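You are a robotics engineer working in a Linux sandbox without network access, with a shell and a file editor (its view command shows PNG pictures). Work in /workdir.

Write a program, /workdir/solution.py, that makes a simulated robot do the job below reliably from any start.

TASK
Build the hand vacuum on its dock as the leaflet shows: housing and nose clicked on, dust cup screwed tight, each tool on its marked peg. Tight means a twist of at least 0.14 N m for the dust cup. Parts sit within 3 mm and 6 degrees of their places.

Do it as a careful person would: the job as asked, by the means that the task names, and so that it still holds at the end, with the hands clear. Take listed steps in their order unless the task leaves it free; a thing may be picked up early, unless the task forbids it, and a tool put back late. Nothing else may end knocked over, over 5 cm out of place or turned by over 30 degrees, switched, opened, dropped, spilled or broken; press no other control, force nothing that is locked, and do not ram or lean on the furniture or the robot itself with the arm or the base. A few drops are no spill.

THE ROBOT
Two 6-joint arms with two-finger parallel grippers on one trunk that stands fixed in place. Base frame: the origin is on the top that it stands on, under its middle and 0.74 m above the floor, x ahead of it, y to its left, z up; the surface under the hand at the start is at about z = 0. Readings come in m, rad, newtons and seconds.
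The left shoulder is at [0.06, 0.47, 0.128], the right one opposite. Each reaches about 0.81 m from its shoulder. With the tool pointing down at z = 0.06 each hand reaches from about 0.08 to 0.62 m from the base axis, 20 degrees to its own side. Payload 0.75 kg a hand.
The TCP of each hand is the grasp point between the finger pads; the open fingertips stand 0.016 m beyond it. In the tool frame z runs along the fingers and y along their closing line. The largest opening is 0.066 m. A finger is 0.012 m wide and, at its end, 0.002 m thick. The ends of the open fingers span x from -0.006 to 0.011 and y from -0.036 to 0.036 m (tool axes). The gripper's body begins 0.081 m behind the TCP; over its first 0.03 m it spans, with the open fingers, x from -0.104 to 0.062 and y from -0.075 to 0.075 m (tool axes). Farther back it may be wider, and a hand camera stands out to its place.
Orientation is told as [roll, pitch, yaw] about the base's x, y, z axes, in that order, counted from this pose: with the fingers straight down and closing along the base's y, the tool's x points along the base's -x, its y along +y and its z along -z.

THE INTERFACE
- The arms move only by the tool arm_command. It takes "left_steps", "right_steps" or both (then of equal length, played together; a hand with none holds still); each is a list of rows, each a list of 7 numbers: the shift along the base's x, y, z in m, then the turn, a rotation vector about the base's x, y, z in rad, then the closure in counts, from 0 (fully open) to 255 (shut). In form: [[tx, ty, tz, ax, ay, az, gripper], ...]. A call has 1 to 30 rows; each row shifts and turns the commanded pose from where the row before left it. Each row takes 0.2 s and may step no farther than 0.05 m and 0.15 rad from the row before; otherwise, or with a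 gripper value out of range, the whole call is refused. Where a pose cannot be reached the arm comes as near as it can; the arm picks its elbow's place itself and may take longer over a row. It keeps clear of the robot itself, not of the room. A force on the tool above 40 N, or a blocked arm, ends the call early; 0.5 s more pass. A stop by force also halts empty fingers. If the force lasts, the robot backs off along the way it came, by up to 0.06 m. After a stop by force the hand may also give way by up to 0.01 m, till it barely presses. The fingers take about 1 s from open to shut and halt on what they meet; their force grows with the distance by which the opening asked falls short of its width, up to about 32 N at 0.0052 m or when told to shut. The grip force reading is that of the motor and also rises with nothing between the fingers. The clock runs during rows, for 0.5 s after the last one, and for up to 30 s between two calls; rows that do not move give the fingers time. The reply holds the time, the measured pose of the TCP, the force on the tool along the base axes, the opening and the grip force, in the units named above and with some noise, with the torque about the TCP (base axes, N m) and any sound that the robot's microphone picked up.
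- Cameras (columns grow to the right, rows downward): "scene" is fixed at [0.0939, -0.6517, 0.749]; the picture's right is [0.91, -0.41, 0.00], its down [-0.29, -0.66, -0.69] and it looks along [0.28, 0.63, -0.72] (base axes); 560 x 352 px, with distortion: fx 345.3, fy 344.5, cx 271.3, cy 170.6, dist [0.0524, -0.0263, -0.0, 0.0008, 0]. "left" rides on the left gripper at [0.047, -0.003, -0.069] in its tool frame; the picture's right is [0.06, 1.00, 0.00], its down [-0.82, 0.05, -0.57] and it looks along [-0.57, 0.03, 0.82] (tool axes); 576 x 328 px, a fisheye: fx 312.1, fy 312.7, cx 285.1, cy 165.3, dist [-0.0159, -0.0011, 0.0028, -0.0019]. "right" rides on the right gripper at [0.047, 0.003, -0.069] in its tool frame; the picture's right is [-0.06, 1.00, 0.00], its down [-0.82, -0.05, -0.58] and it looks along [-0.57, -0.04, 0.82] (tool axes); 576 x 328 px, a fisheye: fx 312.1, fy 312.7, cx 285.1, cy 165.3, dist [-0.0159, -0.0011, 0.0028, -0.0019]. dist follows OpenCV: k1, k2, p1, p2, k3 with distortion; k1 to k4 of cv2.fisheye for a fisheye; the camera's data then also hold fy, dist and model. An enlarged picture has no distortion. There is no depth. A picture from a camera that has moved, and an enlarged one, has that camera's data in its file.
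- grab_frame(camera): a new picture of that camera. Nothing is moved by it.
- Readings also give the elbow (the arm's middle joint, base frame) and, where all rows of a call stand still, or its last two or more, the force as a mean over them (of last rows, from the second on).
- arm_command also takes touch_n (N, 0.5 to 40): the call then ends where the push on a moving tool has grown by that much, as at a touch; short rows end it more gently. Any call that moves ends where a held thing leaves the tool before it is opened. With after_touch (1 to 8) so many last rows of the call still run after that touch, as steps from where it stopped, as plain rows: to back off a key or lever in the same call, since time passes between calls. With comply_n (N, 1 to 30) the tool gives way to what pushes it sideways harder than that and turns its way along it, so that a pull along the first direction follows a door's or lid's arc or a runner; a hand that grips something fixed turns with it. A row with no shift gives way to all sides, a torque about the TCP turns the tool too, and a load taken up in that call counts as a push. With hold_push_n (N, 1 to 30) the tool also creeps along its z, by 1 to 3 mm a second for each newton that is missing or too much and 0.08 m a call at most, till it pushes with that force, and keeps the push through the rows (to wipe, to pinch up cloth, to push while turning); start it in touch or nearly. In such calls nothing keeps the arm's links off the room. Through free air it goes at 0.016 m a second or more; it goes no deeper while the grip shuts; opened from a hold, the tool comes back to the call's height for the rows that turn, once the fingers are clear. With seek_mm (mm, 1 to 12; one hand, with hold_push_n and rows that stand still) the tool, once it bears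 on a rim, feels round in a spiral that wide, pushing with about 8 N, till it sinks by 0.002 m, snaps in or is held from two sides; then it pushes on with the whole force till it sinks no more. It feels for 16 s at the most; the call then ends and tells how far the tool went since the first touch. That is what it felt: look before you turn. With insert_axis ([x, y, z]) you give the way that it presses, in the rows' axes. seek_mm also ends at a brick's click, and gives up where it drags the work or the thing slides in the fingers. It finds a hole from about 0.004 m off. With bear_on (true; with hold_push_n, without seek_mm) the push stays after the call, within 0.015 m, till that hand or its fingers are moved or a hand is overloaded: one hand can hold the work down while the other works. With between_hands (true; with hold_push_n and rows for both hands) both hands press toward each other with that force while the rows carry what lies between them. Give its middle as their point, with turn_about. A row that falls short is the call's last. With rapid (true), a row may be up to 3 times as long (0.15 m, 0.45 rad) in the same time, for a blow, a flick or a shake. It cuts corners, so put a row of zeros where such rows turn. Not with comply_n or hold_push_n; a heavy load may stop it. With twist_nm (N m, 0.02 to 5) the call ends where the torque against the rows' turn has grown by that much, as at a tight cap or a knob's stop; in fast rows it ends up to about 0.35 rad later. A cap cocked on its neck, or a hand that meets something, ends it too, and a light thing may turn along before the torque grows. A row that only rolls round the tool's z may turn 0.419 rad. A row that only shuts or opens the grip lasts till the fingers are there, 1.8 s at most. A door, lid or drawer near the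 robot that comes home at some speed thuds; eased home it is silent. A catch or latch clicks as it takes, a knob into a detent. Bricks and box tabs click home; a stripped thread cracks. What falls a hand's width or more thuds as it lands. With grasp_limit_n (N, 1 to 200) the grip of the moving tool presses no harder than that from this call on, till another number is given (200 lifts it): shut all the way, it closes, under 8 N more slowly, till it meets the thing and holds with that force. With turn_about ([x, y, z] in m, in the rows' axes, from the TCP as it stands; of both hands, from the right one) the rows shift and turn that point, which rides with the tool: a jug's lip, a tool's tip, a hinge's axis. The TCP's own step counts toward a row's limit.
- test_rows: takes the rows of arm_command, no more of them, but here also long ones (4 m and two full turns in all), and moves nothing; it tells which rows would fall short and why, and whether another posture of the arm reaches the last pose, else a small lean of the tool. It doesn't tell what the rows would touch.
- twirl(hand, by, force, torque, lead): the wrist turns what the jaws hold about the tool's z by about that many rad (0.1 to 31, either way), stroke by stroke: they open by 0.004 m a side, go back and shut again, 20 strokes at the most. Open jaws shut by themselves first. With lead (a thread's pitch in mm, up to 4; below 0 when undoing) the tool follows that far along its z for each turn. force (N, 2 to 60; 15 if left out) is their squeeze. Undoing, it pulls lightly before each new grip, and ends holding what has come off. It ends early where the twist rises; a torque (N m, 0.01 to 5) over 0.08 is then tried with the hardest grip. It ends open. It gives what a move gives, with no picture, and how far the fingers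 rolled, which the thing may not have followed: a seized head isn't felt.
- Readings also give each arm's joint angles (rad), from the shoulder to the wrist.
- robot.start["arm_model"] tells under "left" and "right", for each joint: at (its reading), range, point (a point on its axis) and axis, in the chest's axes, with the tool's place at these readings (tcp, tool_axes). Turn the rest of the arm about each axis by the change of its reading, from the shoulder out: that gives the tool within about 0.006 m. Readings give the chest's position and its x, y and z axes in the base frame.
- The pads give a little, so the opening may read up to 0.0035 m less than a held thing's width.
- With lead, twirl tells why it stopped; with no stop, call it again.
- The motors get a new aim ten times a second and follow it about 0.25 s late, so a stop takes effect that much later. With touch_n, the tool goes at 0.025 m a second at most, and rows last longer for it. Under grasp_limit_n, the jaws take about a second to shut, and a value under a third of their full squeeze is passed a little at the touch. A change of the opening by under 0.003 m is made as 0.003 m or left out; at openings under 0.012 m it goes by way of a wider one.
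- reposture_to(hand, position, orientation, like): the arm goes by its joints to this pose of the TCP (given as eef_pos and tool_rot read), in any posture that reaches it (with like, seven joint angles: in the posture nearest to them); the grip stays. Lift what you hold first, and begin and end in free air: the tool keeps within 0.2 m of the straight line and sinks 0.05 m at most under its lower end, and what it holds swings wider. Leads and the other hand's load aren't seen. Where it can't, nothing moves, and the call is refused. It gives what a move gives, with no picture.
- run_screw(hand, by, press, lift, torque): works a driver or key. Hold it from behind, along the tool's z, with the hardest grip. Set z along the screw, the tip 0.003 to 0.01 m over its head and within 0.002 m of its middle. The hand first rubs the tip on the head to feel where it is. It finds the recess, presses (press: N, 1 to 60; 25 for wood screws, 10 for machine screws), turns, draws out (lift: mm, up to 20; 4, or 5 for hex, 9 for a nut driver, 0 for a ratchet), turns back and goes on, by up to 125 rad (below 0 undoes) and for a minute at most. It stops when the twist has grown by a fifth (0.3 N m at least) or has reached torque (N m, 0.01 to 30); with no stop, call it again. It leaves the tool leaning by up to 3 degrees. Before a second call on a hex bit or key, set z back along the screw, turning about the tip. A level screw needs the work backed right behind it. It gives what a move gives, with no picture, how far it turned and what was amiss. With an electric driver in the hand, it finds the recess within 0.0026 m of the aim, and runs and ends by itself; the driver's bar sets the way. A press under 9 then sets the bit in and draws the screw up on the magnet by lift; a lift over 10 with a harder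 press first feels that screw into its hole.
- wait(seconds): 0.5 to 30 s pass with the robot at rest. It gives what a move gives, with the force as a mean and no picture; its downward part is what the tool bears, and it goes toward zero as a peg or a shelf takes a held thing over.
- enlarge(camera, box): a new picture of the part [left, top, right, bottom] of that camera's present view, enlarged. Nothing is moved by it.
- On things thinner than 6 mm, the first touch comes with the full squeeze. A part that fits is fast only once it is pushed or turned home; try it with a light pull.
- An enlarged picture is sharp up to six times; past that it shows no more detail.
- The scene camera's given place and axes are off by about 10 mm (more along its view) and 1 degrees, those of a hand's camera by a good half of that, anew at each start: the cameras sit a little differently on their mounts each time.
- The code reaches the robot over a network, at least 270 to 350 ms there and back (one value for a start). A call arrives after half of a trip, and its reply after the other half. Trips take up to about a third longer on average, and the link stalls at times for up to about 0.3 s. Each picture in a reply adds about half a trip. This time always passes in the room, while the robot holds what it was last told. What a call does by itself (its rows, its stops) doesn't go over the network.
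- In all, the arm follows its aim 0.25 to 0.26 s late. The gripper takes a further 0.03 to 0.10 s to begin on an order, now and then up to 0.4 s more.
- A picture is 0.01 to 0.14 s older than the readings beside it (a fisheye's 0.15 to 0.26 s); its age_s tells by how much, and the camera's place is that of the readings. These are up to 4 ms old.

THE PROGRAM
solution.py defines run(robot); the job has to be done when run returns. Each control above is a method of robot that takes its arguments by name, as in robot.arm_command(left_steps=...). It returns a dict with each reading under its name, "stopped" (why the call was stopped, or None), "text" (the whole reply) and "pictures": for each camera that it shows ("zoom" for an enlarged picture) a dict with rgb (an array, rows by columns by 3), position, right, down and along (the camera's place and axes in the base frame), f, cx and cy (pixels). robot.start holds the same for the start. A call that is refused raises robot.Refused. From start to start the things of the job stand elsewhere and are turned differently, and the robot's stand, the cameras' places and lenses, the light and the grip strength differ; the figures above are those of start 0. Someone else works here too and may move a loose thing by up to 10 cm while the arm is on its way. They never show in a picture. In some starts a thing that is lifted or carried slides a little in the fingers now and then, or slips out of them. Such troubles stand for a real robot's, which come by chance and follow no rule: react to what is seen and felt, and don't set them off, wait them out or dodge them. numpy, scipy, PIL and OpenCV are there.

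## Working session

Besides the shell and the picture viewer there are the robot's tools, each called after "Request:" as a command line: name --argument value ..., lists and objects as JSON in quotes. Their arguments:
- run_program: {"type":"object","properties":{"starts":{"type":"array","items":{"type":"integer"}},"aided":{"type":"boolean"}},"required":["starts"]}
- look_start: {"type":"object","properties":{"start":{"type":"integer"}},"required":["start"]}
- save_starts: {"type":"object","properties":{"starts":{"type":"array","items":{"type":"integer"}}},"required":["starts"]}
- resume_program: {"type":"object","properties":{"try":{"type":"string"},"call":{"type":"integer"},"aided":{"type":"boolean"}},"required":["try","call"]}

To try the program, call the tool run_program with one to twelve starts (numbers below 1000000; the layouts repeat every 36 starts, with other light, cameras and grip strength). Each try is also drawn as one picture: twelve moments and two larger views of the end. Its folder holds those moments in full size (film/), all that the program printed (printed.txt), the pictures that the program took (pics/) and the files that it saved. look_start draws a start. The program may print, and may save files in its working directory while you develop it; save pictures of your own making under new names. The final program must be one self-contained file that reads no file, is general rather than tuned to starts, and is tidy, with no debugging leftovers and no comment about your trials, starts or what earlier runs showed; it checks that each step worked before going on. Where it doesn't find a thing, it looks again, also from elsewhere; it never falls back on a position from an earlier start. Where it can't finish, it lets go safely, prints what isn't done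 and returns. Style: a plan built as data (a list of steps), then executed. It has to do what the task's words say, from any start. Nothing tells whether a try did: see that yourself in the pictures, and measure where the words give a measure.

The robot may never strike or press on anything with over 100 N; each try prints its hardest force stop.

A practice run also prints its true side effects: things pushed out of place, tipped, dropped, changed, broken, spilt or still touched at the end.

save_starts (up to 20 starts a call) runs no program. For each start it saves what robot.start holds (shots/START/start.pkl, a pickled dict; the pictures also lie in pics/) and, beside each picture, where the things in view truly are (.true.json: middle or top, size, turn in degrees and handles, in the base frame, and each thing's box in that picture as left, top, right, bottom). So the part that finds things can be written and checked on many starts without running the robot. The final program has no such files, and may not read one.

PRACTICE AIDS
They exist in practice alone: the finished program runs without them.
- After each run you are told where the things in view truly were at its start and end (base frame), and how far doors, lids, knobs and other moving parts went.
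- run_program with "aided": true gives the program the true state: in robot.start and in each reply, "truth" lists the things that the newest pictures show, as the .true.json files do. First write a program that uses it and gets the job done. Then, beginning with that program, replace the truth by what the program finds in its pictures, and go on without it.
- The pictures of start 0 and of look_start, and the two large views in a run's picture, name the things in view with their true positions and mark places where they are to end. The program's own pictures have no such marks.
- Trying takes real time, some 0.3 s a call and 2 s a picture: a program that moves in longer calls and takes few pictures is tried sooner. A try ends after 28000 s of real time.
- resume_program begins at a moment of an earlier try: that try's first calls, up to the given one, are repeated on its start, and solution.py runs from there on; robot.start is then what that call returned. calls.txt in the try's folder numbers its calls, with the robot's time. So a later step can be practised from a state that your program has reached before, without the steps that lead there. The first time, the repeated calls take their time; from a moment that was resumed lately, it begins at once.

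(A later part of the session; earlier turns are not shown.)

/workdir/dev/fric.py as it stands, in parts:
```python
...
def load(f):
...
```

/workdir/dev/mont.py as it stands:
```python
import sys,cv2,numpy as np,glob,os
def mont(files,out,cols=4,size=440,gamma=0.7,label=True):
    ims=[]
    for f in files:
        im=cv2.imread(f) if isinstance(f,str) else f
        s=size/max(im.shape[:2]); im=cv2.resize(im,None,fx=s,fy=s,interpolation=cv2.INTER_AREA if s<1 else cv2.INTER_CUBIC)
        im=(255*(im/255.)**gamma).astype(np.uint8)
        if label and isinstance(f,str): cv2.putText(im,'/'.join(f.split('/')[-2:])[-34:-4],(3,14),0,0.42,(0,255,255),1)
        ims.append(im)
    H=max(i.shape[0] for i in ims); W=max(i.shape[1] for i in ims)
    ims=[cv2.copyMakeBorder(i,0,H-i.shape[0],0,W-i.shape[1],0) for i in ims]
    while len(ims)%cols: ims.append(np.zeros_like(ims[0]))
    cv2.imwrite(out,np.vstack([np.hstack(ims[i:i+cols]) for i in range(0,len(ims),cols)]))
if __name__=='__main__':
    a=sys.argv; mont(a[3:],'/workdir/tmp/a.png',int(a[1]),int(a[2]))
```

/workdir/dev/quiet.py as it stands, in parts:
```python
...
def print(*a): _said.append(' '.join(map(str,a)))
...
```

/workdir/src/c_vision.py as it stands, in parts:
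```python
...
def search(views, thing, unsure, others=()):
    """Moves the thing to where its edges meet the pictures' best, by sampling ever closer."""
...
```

View /workdir/tmp/a.png

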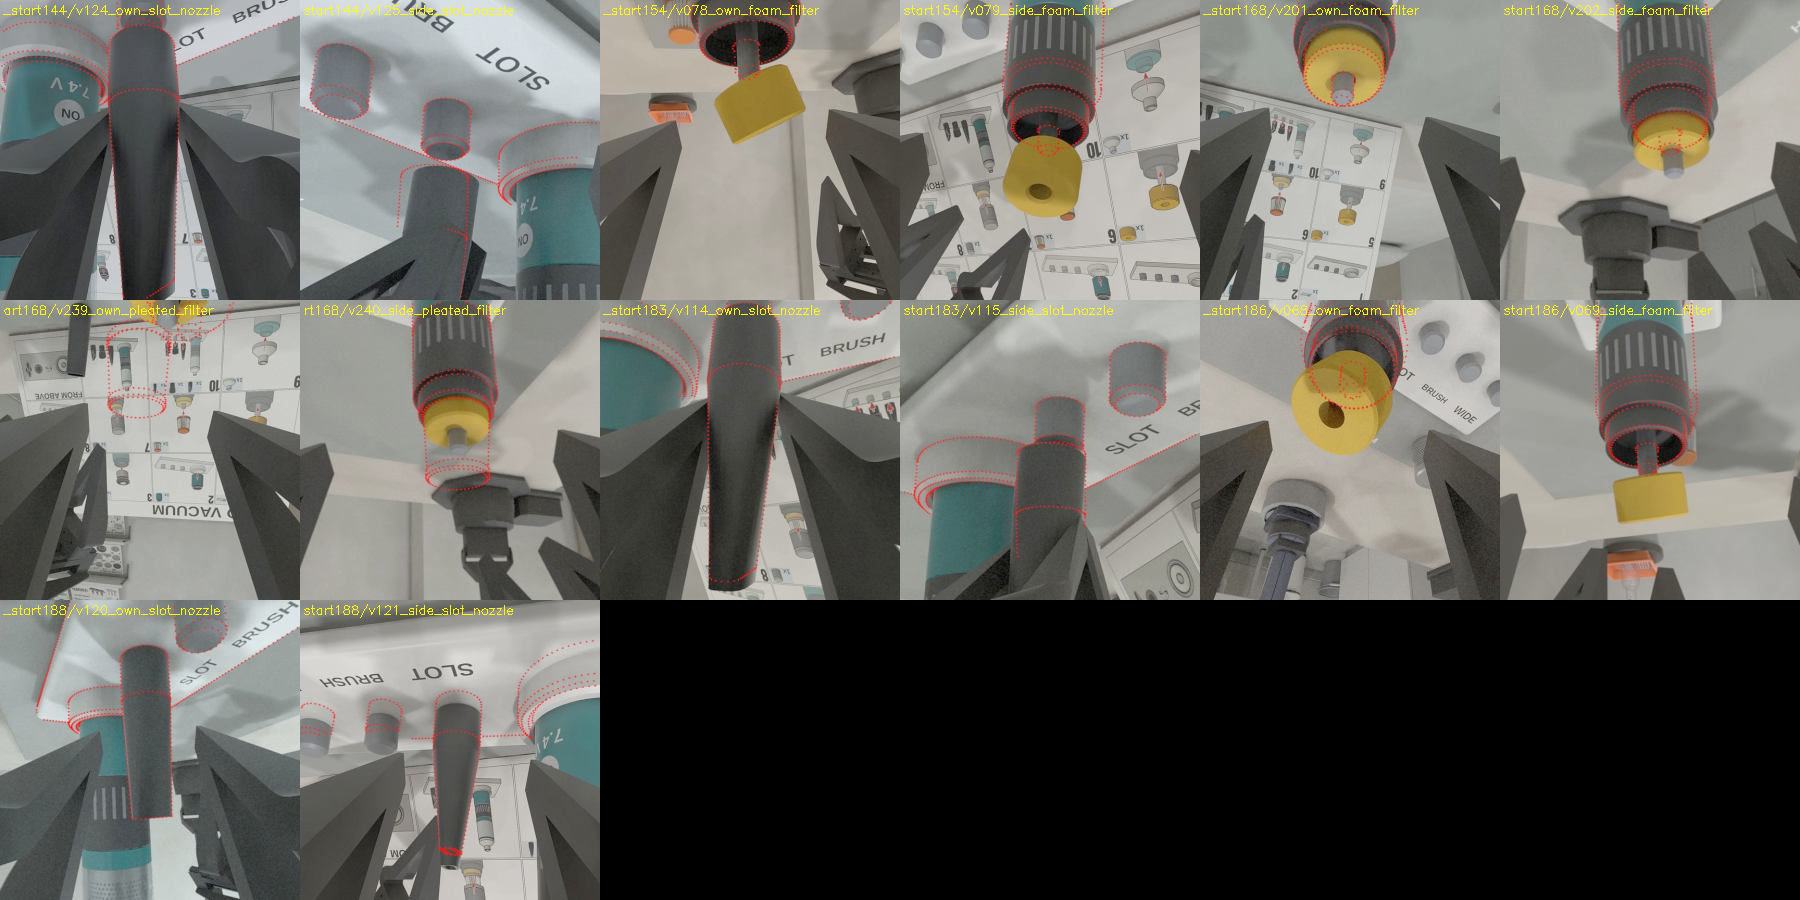

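```bash
cd /workdir; F='follow\|checkpoint\|  spot\|stops so far\|settle\|    right \[\|    left \[\|  turn\|  press'
grep -v "$F" runs/028_start186/log.txt | sed -n '/put the foam/,/put the pleated/p' | grep -v kept | cut -c1-170; grep -v "$F" runs/025_start154/log.txt | sed -n '/put the foam/,/TROUBLE/p' | grep -v kept | cut -c1-170 | head -22; python3 dev/mont.py 4 400 runs/028_start186/v06[4-7]*.jpg runs/025_start154/v07[4-7]*.jpg
```

```text
 190   411   71 ===== put the foam filter on the motor housing
 190   411   71   !! reset left
 195   418   72 look foam filter [('foam', 34, 0.94, 0), ('foam', 34, 0.93, 180), ('foam', 34, 0.94, 2), ('foam', 34, 0.92, 179), ('foam', 33, 0.91, 177), ('foam', 19, 0.
 195   418   72   fit [[0.65 0.58]] [0.4482 0.0255 0.0226] 0.2
 195   418   72 plan 0.58 left tilt 15 direct
 198   425   72 reach foam filter left score 0.57 share 0.88 [ 0.6 -0.   1.1 -0.1  0.   0. ]
 202   434   73   shut 0.0318 for 0.037 10.2
 204   436   73   in hand 0.5 moved [-0.3 -0.   2.9 -0.1  0.4 -0.3] width 0.0304
 204   436   73   over 0.05
 209   447   73   in hand 0.5 moved [-0.1 -0.   0.2 -0.1 -0.1  0.2] width 0.0308
 209   447   74   compare [[0.5, 0.34], [0.29, 0.55]] base moved [-0.2 -1.5 -1.3] lean 0.5
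 209   447   74    error [-0.6  2.  44.6] lean 0.3 yaw 29.8
 210   450   74     sink 23.5 off [ 0.3  0.7 23.9 -0.2  0.2  0.3] [ 0.63 -1.04  0.96  0.06  0.03  0.05]
 211   452   74     sink 15.7 off [-0.5 -0.6 16.4 -0.5  0.4  0.6] [ 0.9  -1.25  3.43 -0.02  0.05 -0.02]
 212   454   74     sink 7.8 off [-0.3 -0.2 10.3 -0.5  0.3  0.5] [ 0.8  -1.13  3.44  0.02  0.06  0.02]
 213   455   74     sink 0.0 off [-0.4  0.5 -0.3 -0.3  0.3  1. ] [ 0.84 -1.12  2.    0.01  0.07 -0.04]
 214   457   74   short -0.3 
 218   460   75   compare [[0.16, 0.34], [0.3, 0.04]] base moved [0.5 0.7 2.4] lean 0.1
 218   460   75   compare [[0.15, 0.37], [0.15, 0.06]] base moved [1.1 0.9 6.2] lean 0.6
 218   460   75   compare [[0.16, 0.42], [0.23, 0.15]] base moved [7.5 4.7 7. ] lean 0.9
 218   460   76 ##### TROUBLE the foam filter or its place is not where it should be seen
 218   460   76    at [('carry_out', 2172), ('put', 2314), ('put_on', 2340), ('inspect', 2365), ('sits', 2229), ('measure', 2210), ('compare', 1915)]
 219   466   76   !! reset left
 224   474   76 dock again [[0.49 0.5 ]] [-0.6  0.4  1.3 -0.1  0.2  0.2]
 228   481   77   compare [[0.17, 0.14], [0.42, 0.06]] base moved [ 0.  -0.8  0.6] lean 0.4
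 228   481   78   compare [[0.18, 0.12], [0.44, 0.06]] base moved [ 0.6 -0.7  0.5] lean 0.3
 228   481   78   compare [[0.12, 0.07], [0.32, 0.36]] base moved [-2.6 -1.8  4.5] lean 0.9
 232   490   79   compare [[0.54, 0.58], [0.45, 0.46]] base moved [0.9 0.3 1. ] lean 0.1
 232   490   79    error [ 0.1 -0.7 27.9] lean 23.3 yaw 3.9
 232   490   79 ##### NOT IN PLACE foam filter True
 232   490   79 ===== put the foam filter on the motor housing
 236   501   80 look foam filter [('foam', 32, 0.89, 23), ('foam', 4, 0.15, 90), ('foam', 4, 0.14, 90), ('foam', 4, 0.14, 90), ('foam', 4, 0.14, 90), ('foam', 3, 0.1, 90)
 236   501   80   fit [[0.54 0.56]] [0.3189 0.0872 0.1718] 23.1
 236   501   80 plan 0.31 left tilt 45 direct
 239   506   80 reach foam filter left score 0.66 share 0.42 [-0.1  0.2  0.7 -0.3  0.1 -0.4]
 242   513   80   shut 0.0357 for 0.037 14.9
 244   516   81   in hand 0.57 moved [ 2.5 -0.1 -0.6  0.5  3.1 -0.8] width 0.0364
 244   516   81   over 0.2
 249   524   81   in hand 0.52 moved [-0.   0.   0.1  0.  -0.  -0. ] width 0.0364
 249   524   81   compare [[0.52, 0.58], [0.49, 0.57]] base moved [-0.5 -0.3 -0.5] lean 0.5
 249   524   82    error [ 0.3  0.7 44.8] lean 0.2 yaw 0.0
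 250   528   82     sink 23.5 off [ 1.   0.1 24.7 -0.1 -0.2  0.1] [ 0.26 -0.1   1.19  0.04  0.02  0.  ]
 251   529   82     sink 15.7 off [ 1.   0.6 16.1  0.1 -0.2  0.2] [ 0.   -0.07  1.58  0.04  0.06  0.01]
 252   531   82     sink 7.8 off [ 1.2  0.4  8.5 -0.  -0.3  0.2] [-0.21 -0.26  0.91  0.   -0.02  0.01]
 253   533   82     sink 0.0 off [ 0.2  0.4  1.2  0.  -0.1 -0.1] [ 0.17 -0.24  0.96  0.06  0.03 -0.03]
 254   534   82   short 1.2 
 258   538   82   compare [[0.52, 0.59], [0.39, 0.55]] base moved [ 0.7 -0.3  0. ] lean 0.3
 258   538   82    error [ 0.4  0.4 -0.3] lean 0.1 yaw -0.3
 258   538   82 ===== put the pleated filter on the motor housing
 180   382   89 ===== put the foam filter on the motor housing
 180   382   89   !! reset left
 186   394   89 look foam filter [('foam', 35, 0.96, 0), ('foam', 34, 0.93, 176), ('foam', 34, 0.93, 180), ('foam', 16, 0.49, 90), ('foam', 15, 0.48, 90), ('foam', 11, 0.
 186   394   90   fit [[0.64 0.69]] [ 0.4415 -0.1576  0.0208] 0.2
 186   394   90 plan 0.74 right tilt 45 direct
 189   399   90 reach foam filter right score 0.67 share 0.99 [ 0.1  0.9  0.5 -0.1  0.2  0. ]
 192   405   90   shut 0.0335 for 0.037 3.7
 194   407   90   in hand 0.55 moved [-3.  -0.2 -1.9 -0.3  0.2  0.1] width 0.0328
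 194   407   90   over 0.77
 195   411   91   !! arm_command stopped in row 9 (right hand): the held thing left the tool; the commanded pose is now the measured one {'heard': 'thud', 'stopped in row
 195   411   91 ##### TROUBLE the right arm was stopped: stopped in row 9 (right hand): the held thing left the tool; the commanded pose is now the measured one
 209   436   93 ===== put the foam filter on the motor housing
 214   448   95 look foam filter [('nose', 13, 0.28, 126), ('nose', 13, 0.29, 123), ('nose', 7, 0.11, 4), ('nose', 5, 0.11, 125), ('nose', 5, 0.1, 176), ('nose', 5, 0.1, 
 214   448   96   fit [[0.05 0.32]] [ 0.4222 -0.0406  0.0362] 122.9
 218   458   97 search foam filter None [(array([ 0.4135, -0.15  ,  0.0224]), np.float64(0.9210873669473864))]
 222   466   98 look foam filter [('foam', 35, 0.96, 180), ('foam', 35, 0.96, 180), ('foam', 34, 0.94, 0), ('foam', 16, 0.49, 90), ('foam', 14, 0.4, 90), ('foam', 14, 0.4
 222   466   98   fit [[0.64 0.57]] [ 0.4117 -0.1506  0.0209] 179.7
 222   466   98 plan 0.83 right tilt 52 direct
 225   474   98 reach foam filter right score 0.59 share 0.96 [-0.1 -0.1 -0.2  0.2  0.  -0. ]
 229   482   98   shut 0.0304 for 0.037 7.5
 231   485   98   in hand 0.51 moved [-1.9 -0.   2.9 -0.4  0.4  0.1] width 0.0293
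 231   485   98   over 0.39
```

View /workdir/tmp/a.png

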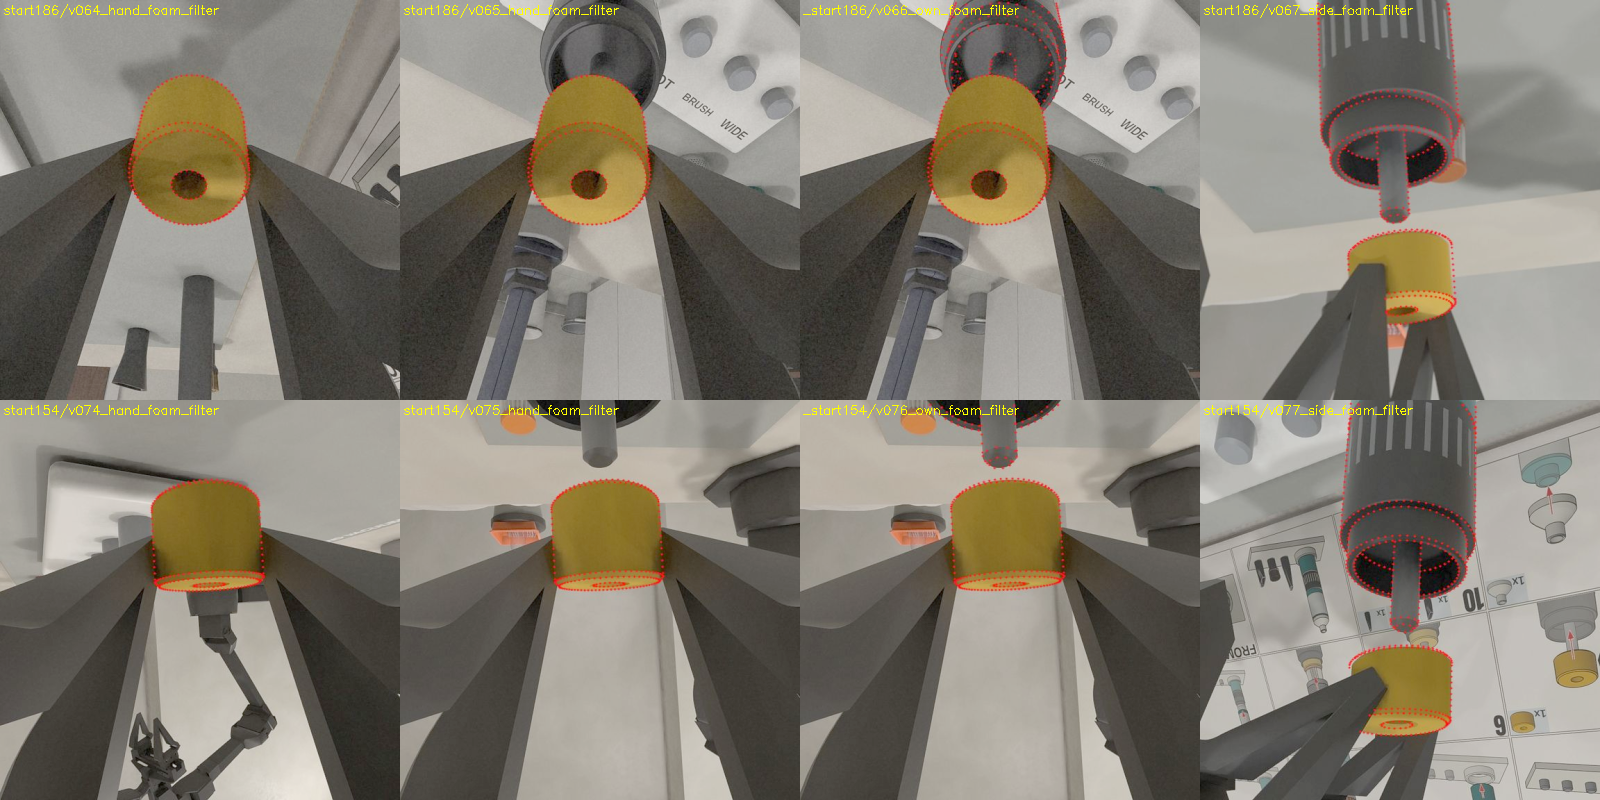

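```bash
cd /workdir; cat > dev/foam.py <<'E'
import re,glob,sys
R=[]
for f in sum((sorted(glob.glob('/workdir/runs/%s_start*/log.txt'%r)) for r in sys.argv[1:]),[]):
    for blk in open(f).read().split('===== ')[1:]:
        if not blk.startswith('put the foam'): continue
        s=re.search(r'shut (\S+) for \S+ (\S+)',blk); w=re.findall(r'width (\S+)',blk); t=re.search('TROUBLE (.*)',blk); tilt=re.search(r'tilt (\d+)',blk)
        fz=[float(x.split()[2]) for x in re.findall(r'sink .*\] \[(.*?)\]',blk)]
        if s and w: R.append((float(w[-1]),f.split('/')[3][-3:],s[1],s[2],tilt[1],fz[:4],t[1][-45:] if t else ''))
for r in sorted(R): print(*r)
E
python3 dev/foam.py 017 022 025 028
```

```text
0.0288 134 0.0338 1.3 30 [0.73, 3.18, 1.31, 0.89] 
0.0291 159 0.0338 2.1 0 [0.55, 4.65, 1.22, 1.05] 
0.0292 183 0.0295 8.1 45 [0.9, 2.72, 3.61, 4.09] 
0.0293 140 0.0351 7.7 15 [0.9, 4.1, 1.74, 1.23] 
0.0293 154 0.0304 7.5 52 [1.0, 1.58, 4.27, 4.12] r or its place is not where it should be seen
0.0296 153 0.0345 1.6 45 [0.58, 3.53, 0.93, 1.72] 
0.0297 199 0.0344 1.4 15 [0.75, 3.0, 1.19, 0.75] 
0.0298 133 0.0319 1.2 15 [0.77, 2.62, 3.97, 0.69] 
0.03 158 0.0317 6.8 45 [0.82, 1.3, 3.89, 1.53] 
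0.0302 113 0.0309 5.4 15 [1.35, 3.8, 1.32, 1.05] 
0.0302 188 0.0308 7.1 15 [1.12, 4.22, 1.42, 0.76] 
0.0302 194 0.0339 1.1 45 [0.97, 2.69, 1.14, 1.75] 
0.0302 t79 0.0313 13.0 45 [-0.59, 3.66, 3.74, 3.22]  filter is not in the fingers as it was taken
0.0303 147 0.0342 0.7 45 [0.61, -0.24, 2.97, 0.95] 
0.0304 166 0.033 10.8 30 [0.02, 1.96, 4.02, 0.93] 
0.0304 195 0.0339 1.6 0 [0.57, 3.12, 2.84, 0.9] 
0.0304 t76 0.0342 1.3 30 [1.21, 2.97, 3.91, 3.77] 
0.0304 t81 0.0343 2.2 45 [0.83, 2.6, 1.1, 1.97] 
0.0307 137 0.0347 1.4 15 [0.94, 3.41, 0.92, 1.21] 
0.0308 186 0.0318 10.2 15 [0.96, 3.43, 3.44, 2.0] r or its place is not where it should be seen
0.0312 t84 0.0346 1.4 15 [1.09, 3.88, 3.92, 0.65] 
0.0314 110 0.0344 2.3 52 [0.34, 2.47, 3.3, 0.81] 
0.0314 182 0.0333 0.4 52 [0.32, 2.21, 2.73, 3.46] 
0.0315 157 0.0347 6.1 15 [0.9, 3.76, 0.84, 1.08] 
0.0316 175 0.0332 7.5 30 [-0.76, 4.05, 1.29, 1.08] 
0.0317 165 0.0319 3.3 0 [0.89, 3.44, 1.44, 0.89] 
0.0318 145 0.0343 7.3 15 [1.02, 2.6, 3.41, 1.15] 
0.0319 144 0.0344 0.0 45 [0.69, 1.58, 2.74, 0.87] 
0.0324 120 0.0341 1.9 15 [1.01, 1.11, 0.85, 0.33] 
0.0325 168 0.0345 7.7 30 [0.89, 2.96, 2.25, 0.55] r or its place is not where it should be seen
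0.0326 143 0.0344 6.9 15 [0.61, 1.4, 1.13, 0.95] 
0.0327 135 0.0324 1.1 15 [1.04, 1.53, 1.34, 0.78] 
0.0327 160 0.0343 7.4 30 [0.86, 0.94, 1.92, 0.87] 
0.0328 114 0.0348 8.6 15 [0.99, 1.85, 0.71, 1.55] 
0.0328 136 0.0342 6.5 0 [0.82, 0.91, 0.93, 0.73] 
0.0328 154 0.0335 3.7 45 [] l; the commanded pose is now the measured one
0.0328 t74 0.0328 3.3 60 [1.13, 0.73, 2.37, 2.42] 
0.0329 152 0.034 5.2 15 [1.03, 1.79, 0.55, 0.97] 
0.0329 t86 0.0333 2.7 45 [1.11, 0.73, 0.85, 0.44] 
0.033 148 0.0343 1.1 30 [1.03, 0.42, 0.85, 0.56] 
0.033 155 0.0339 4.2 60 [0.87, 0.57, 0.52, 0.95] 
0.0331 t73 0.0337 3.3 15 [1.51, 1.43, 3.12, 0.27] 
0.0335 181 0.034 1.8 15 [1.38, 1.22, 1.15, 0.96] 
0.0336 115 0.0336 1.3 45 [0.83, 0.97, 0.61, 0.91] 
0.0361 t79 0.0339 3.3 45 [1.27, 1.04, 0.87, -0.68] 
0.0364 186 0.0357 14.9 45 [1.19, 1.58, 0.91, 0.96] 
0.0371 154 0.0347 9.0 30 [0.72, 0.76, 0.9, 0.61] 
```

```bash
cd /workdir; python3 - <<'E'
import glob,pickle,numpy as np
o=[];p=[]
for f in glob.glob('runs/02[58]_start*/v00[12]_fingers.pkl'): o.append(pickle.load(open(f,'rb'))['opening'])
print('asked 46 ->',np.percentile(o,[0,10,50,90,100])*1e3)
import collections; D=collections.defaultdict(list)
for f in glob.glob('runs/02[58]_start*/v*_take_*.pkl'):
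    d=pickle.load(open(f,'rb')); w=[h[2] for h in d['hands'] if h[0]==d['arm']][0]; D[f.split('take_')[1][:-4]].append(round(w*1e3,1))
for k in ('nose_cone','pleated_filter','foam_filter'): print(k,sorted(D[k]))
E
grep -n "SOFT\|\.grips\|closure\|jaws(" src/*.py | grep -v "#DEV"
```

```text
asked 46 -> [45.8 45.8 45.9 46.1 46.1]
nose_cone [np.float64(30.8), np.float64(30.8), np.float64(30.8), np.float64(30.8), np.float64(30.8), np.float64(30.9), np.float64(31.0), np.float64(31.0), np.float64(31.0), np.float64(31.1), np.float64(31.1), np.float64(31.1), np.float64(31.1), np.float64(31.1), np.float64(31.1), np.float64(31.1), np.float64(31.1), np.float64(31.2), np.float64(31.2), np.float64(31.2), np.float64(31.3), np.float64(31.3), np.float64(31.4), np.float64(31.4), np.float64(31.5), np.float64(31.5), np.float64(34.7), np.float64(34.7), np.float64(34.7), np.float64(34.8), np.float64(34.8), np.float64(34.8), np.float64(35.0), np.float64(35.0), np.float64(35.0), np.float64(35.0), np.float64(35.1), np.float64(35.1), np.float64(35.1), np.float64(35.2), np.float64(35.3), np.float64(35.3), np.float64(35.3), np.float64(35.5), np.float64(35.6), np.float64(35.6), np.float64(35.6), np.float64(35.6), np.float64(35.7)]
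pleated_filter [np.float64(40.8), np.float64(40.8), np.float64(40.8), np.float64(40.8), np.float64(40.9), np.float64(41.0), np.float64(41.0), np.float64(41.2), np.float64(41.2), np.float64(41.2), np.float64(41.2), np.float64(41.2), np.float64(41.2), np.float64(41.3), np.float64(41.3), np.float64(41.3), np.float64(41.3), np.float64(41.3), np.float64(41.3), np.float64(41.4), np.float64(41.4), np.float64(41.4), np.float64(41.4), np.float64(41.6)]
foam_filter [np.float64(48.7), np.float64(48.8), np.float64(48.8), np.float64(48.8), np.float64(48.9), np.float64(48.9), np.float64(48.9), np.float64(49.0), np.float64(49.0), np.float64(49.0), np.float64(49.0), np.float64(49.1), np.float64(49.1), np.float64(49.1), np.float64(49.1), np.float64(49.2), np.float64(49.2), np.float64(49.2), np.float64(49.3), np.float64(49.3), np.float64(49.3), np.float64(49.3), np.float64(49.3), np.float64(49.3), np.float64(49.4), np.float64(49.5), np.float64(49.5)]
src/b_shapes.py:16:SOFTNESS = 0.15, 0.02, 0.04, 0.2  # of these ranges' ends
src/b_shapes.py:329:SOFT = {'foam filter': 2}  # N of grip for what gives between the fingers
src/c_vision.py:100:                                  for trait, (low, high), soft in zip(traits, ranges, SOFTNESS)], 0)
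src/d_arm.py:24:        self.closure, self.grip, self.load, self.grasp = 0, None, None, None
src/d_arm.py:55:        return self.closure == 255
src/d_arm.py:88:            rows += [[*(step / count).tolist(), self.closure]] * count
src/d_arm.py:90:        rows += [[0, 0, 0, 0, 0, 0, self.closure]] * hold
src/d_arm.py:179:    def jaws(self, opening, force=200):
src/d_arm.py:180:        self.closure = int(np.clip((WIDEST - opening) / WIDEST * 255, 0, 255))
src/e_cell.py:176:        if not arm.other.grips:
src/e_cell.py:196:            free[free] = self.clearance(arm, q[free], alone=not arm.other.grips) > 0.022
src/f_calibration.py:8:        arm.jaws((46 + 4 * attempt) * MM)
src/f_calibration.py:16:            arm.jaws(WIDEST)
src/h_grips.py:81:            room = cell.clearance(arm, q[good, k], openings[good], NOTHING, [thing.name], not arm.other.grips)
src/i_eyes.py:30:            blockers = self.others(*(thing.name for thing in things)) + [arm.other.outline()] * arm.other.grips
src/i_eyes.py:155:        if part.name in SOFT:
src/j_hands.py:21:        arm.jaws(grip.opening)
src/j_hands.py:36:        arm.jaws(0, SOFT.get(thing.name, 200))
src/j_hands.py:38:        if abs(arm.opening - arm.grip.width) > (14 if thing.name in SOFT else 7) * MM:
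src/j_hands.py:61:        arm.jaws(max(arm.grip.opening, arm.opening + 8 * MM))
src/j_hands.py:106:            arm.jaws(arm.grip.opening)
src/j_hands.py:155:            arm.jaws(WIDEST)
src/j_hands.py:161:        arm.jaws(SHUT)
```

```bash
cd /workdir; ls; wc -l src/*
```

```text
dev
pics
runs
shots
solution.py
src
start0
tmp
   191 src/a_geometry.py
   330 src/b_shapes.py
   276 src/c_vision.py
   194 src/d_arm.py
   199 src/e_cell.py
    87 src/f_calibration.py
   245 src/g_finding.py
   229 src/h_grips.py
   185 src/i_eyes.py
   167 src/j_hands.py
   339 src/k_job.py
  2442 total
```

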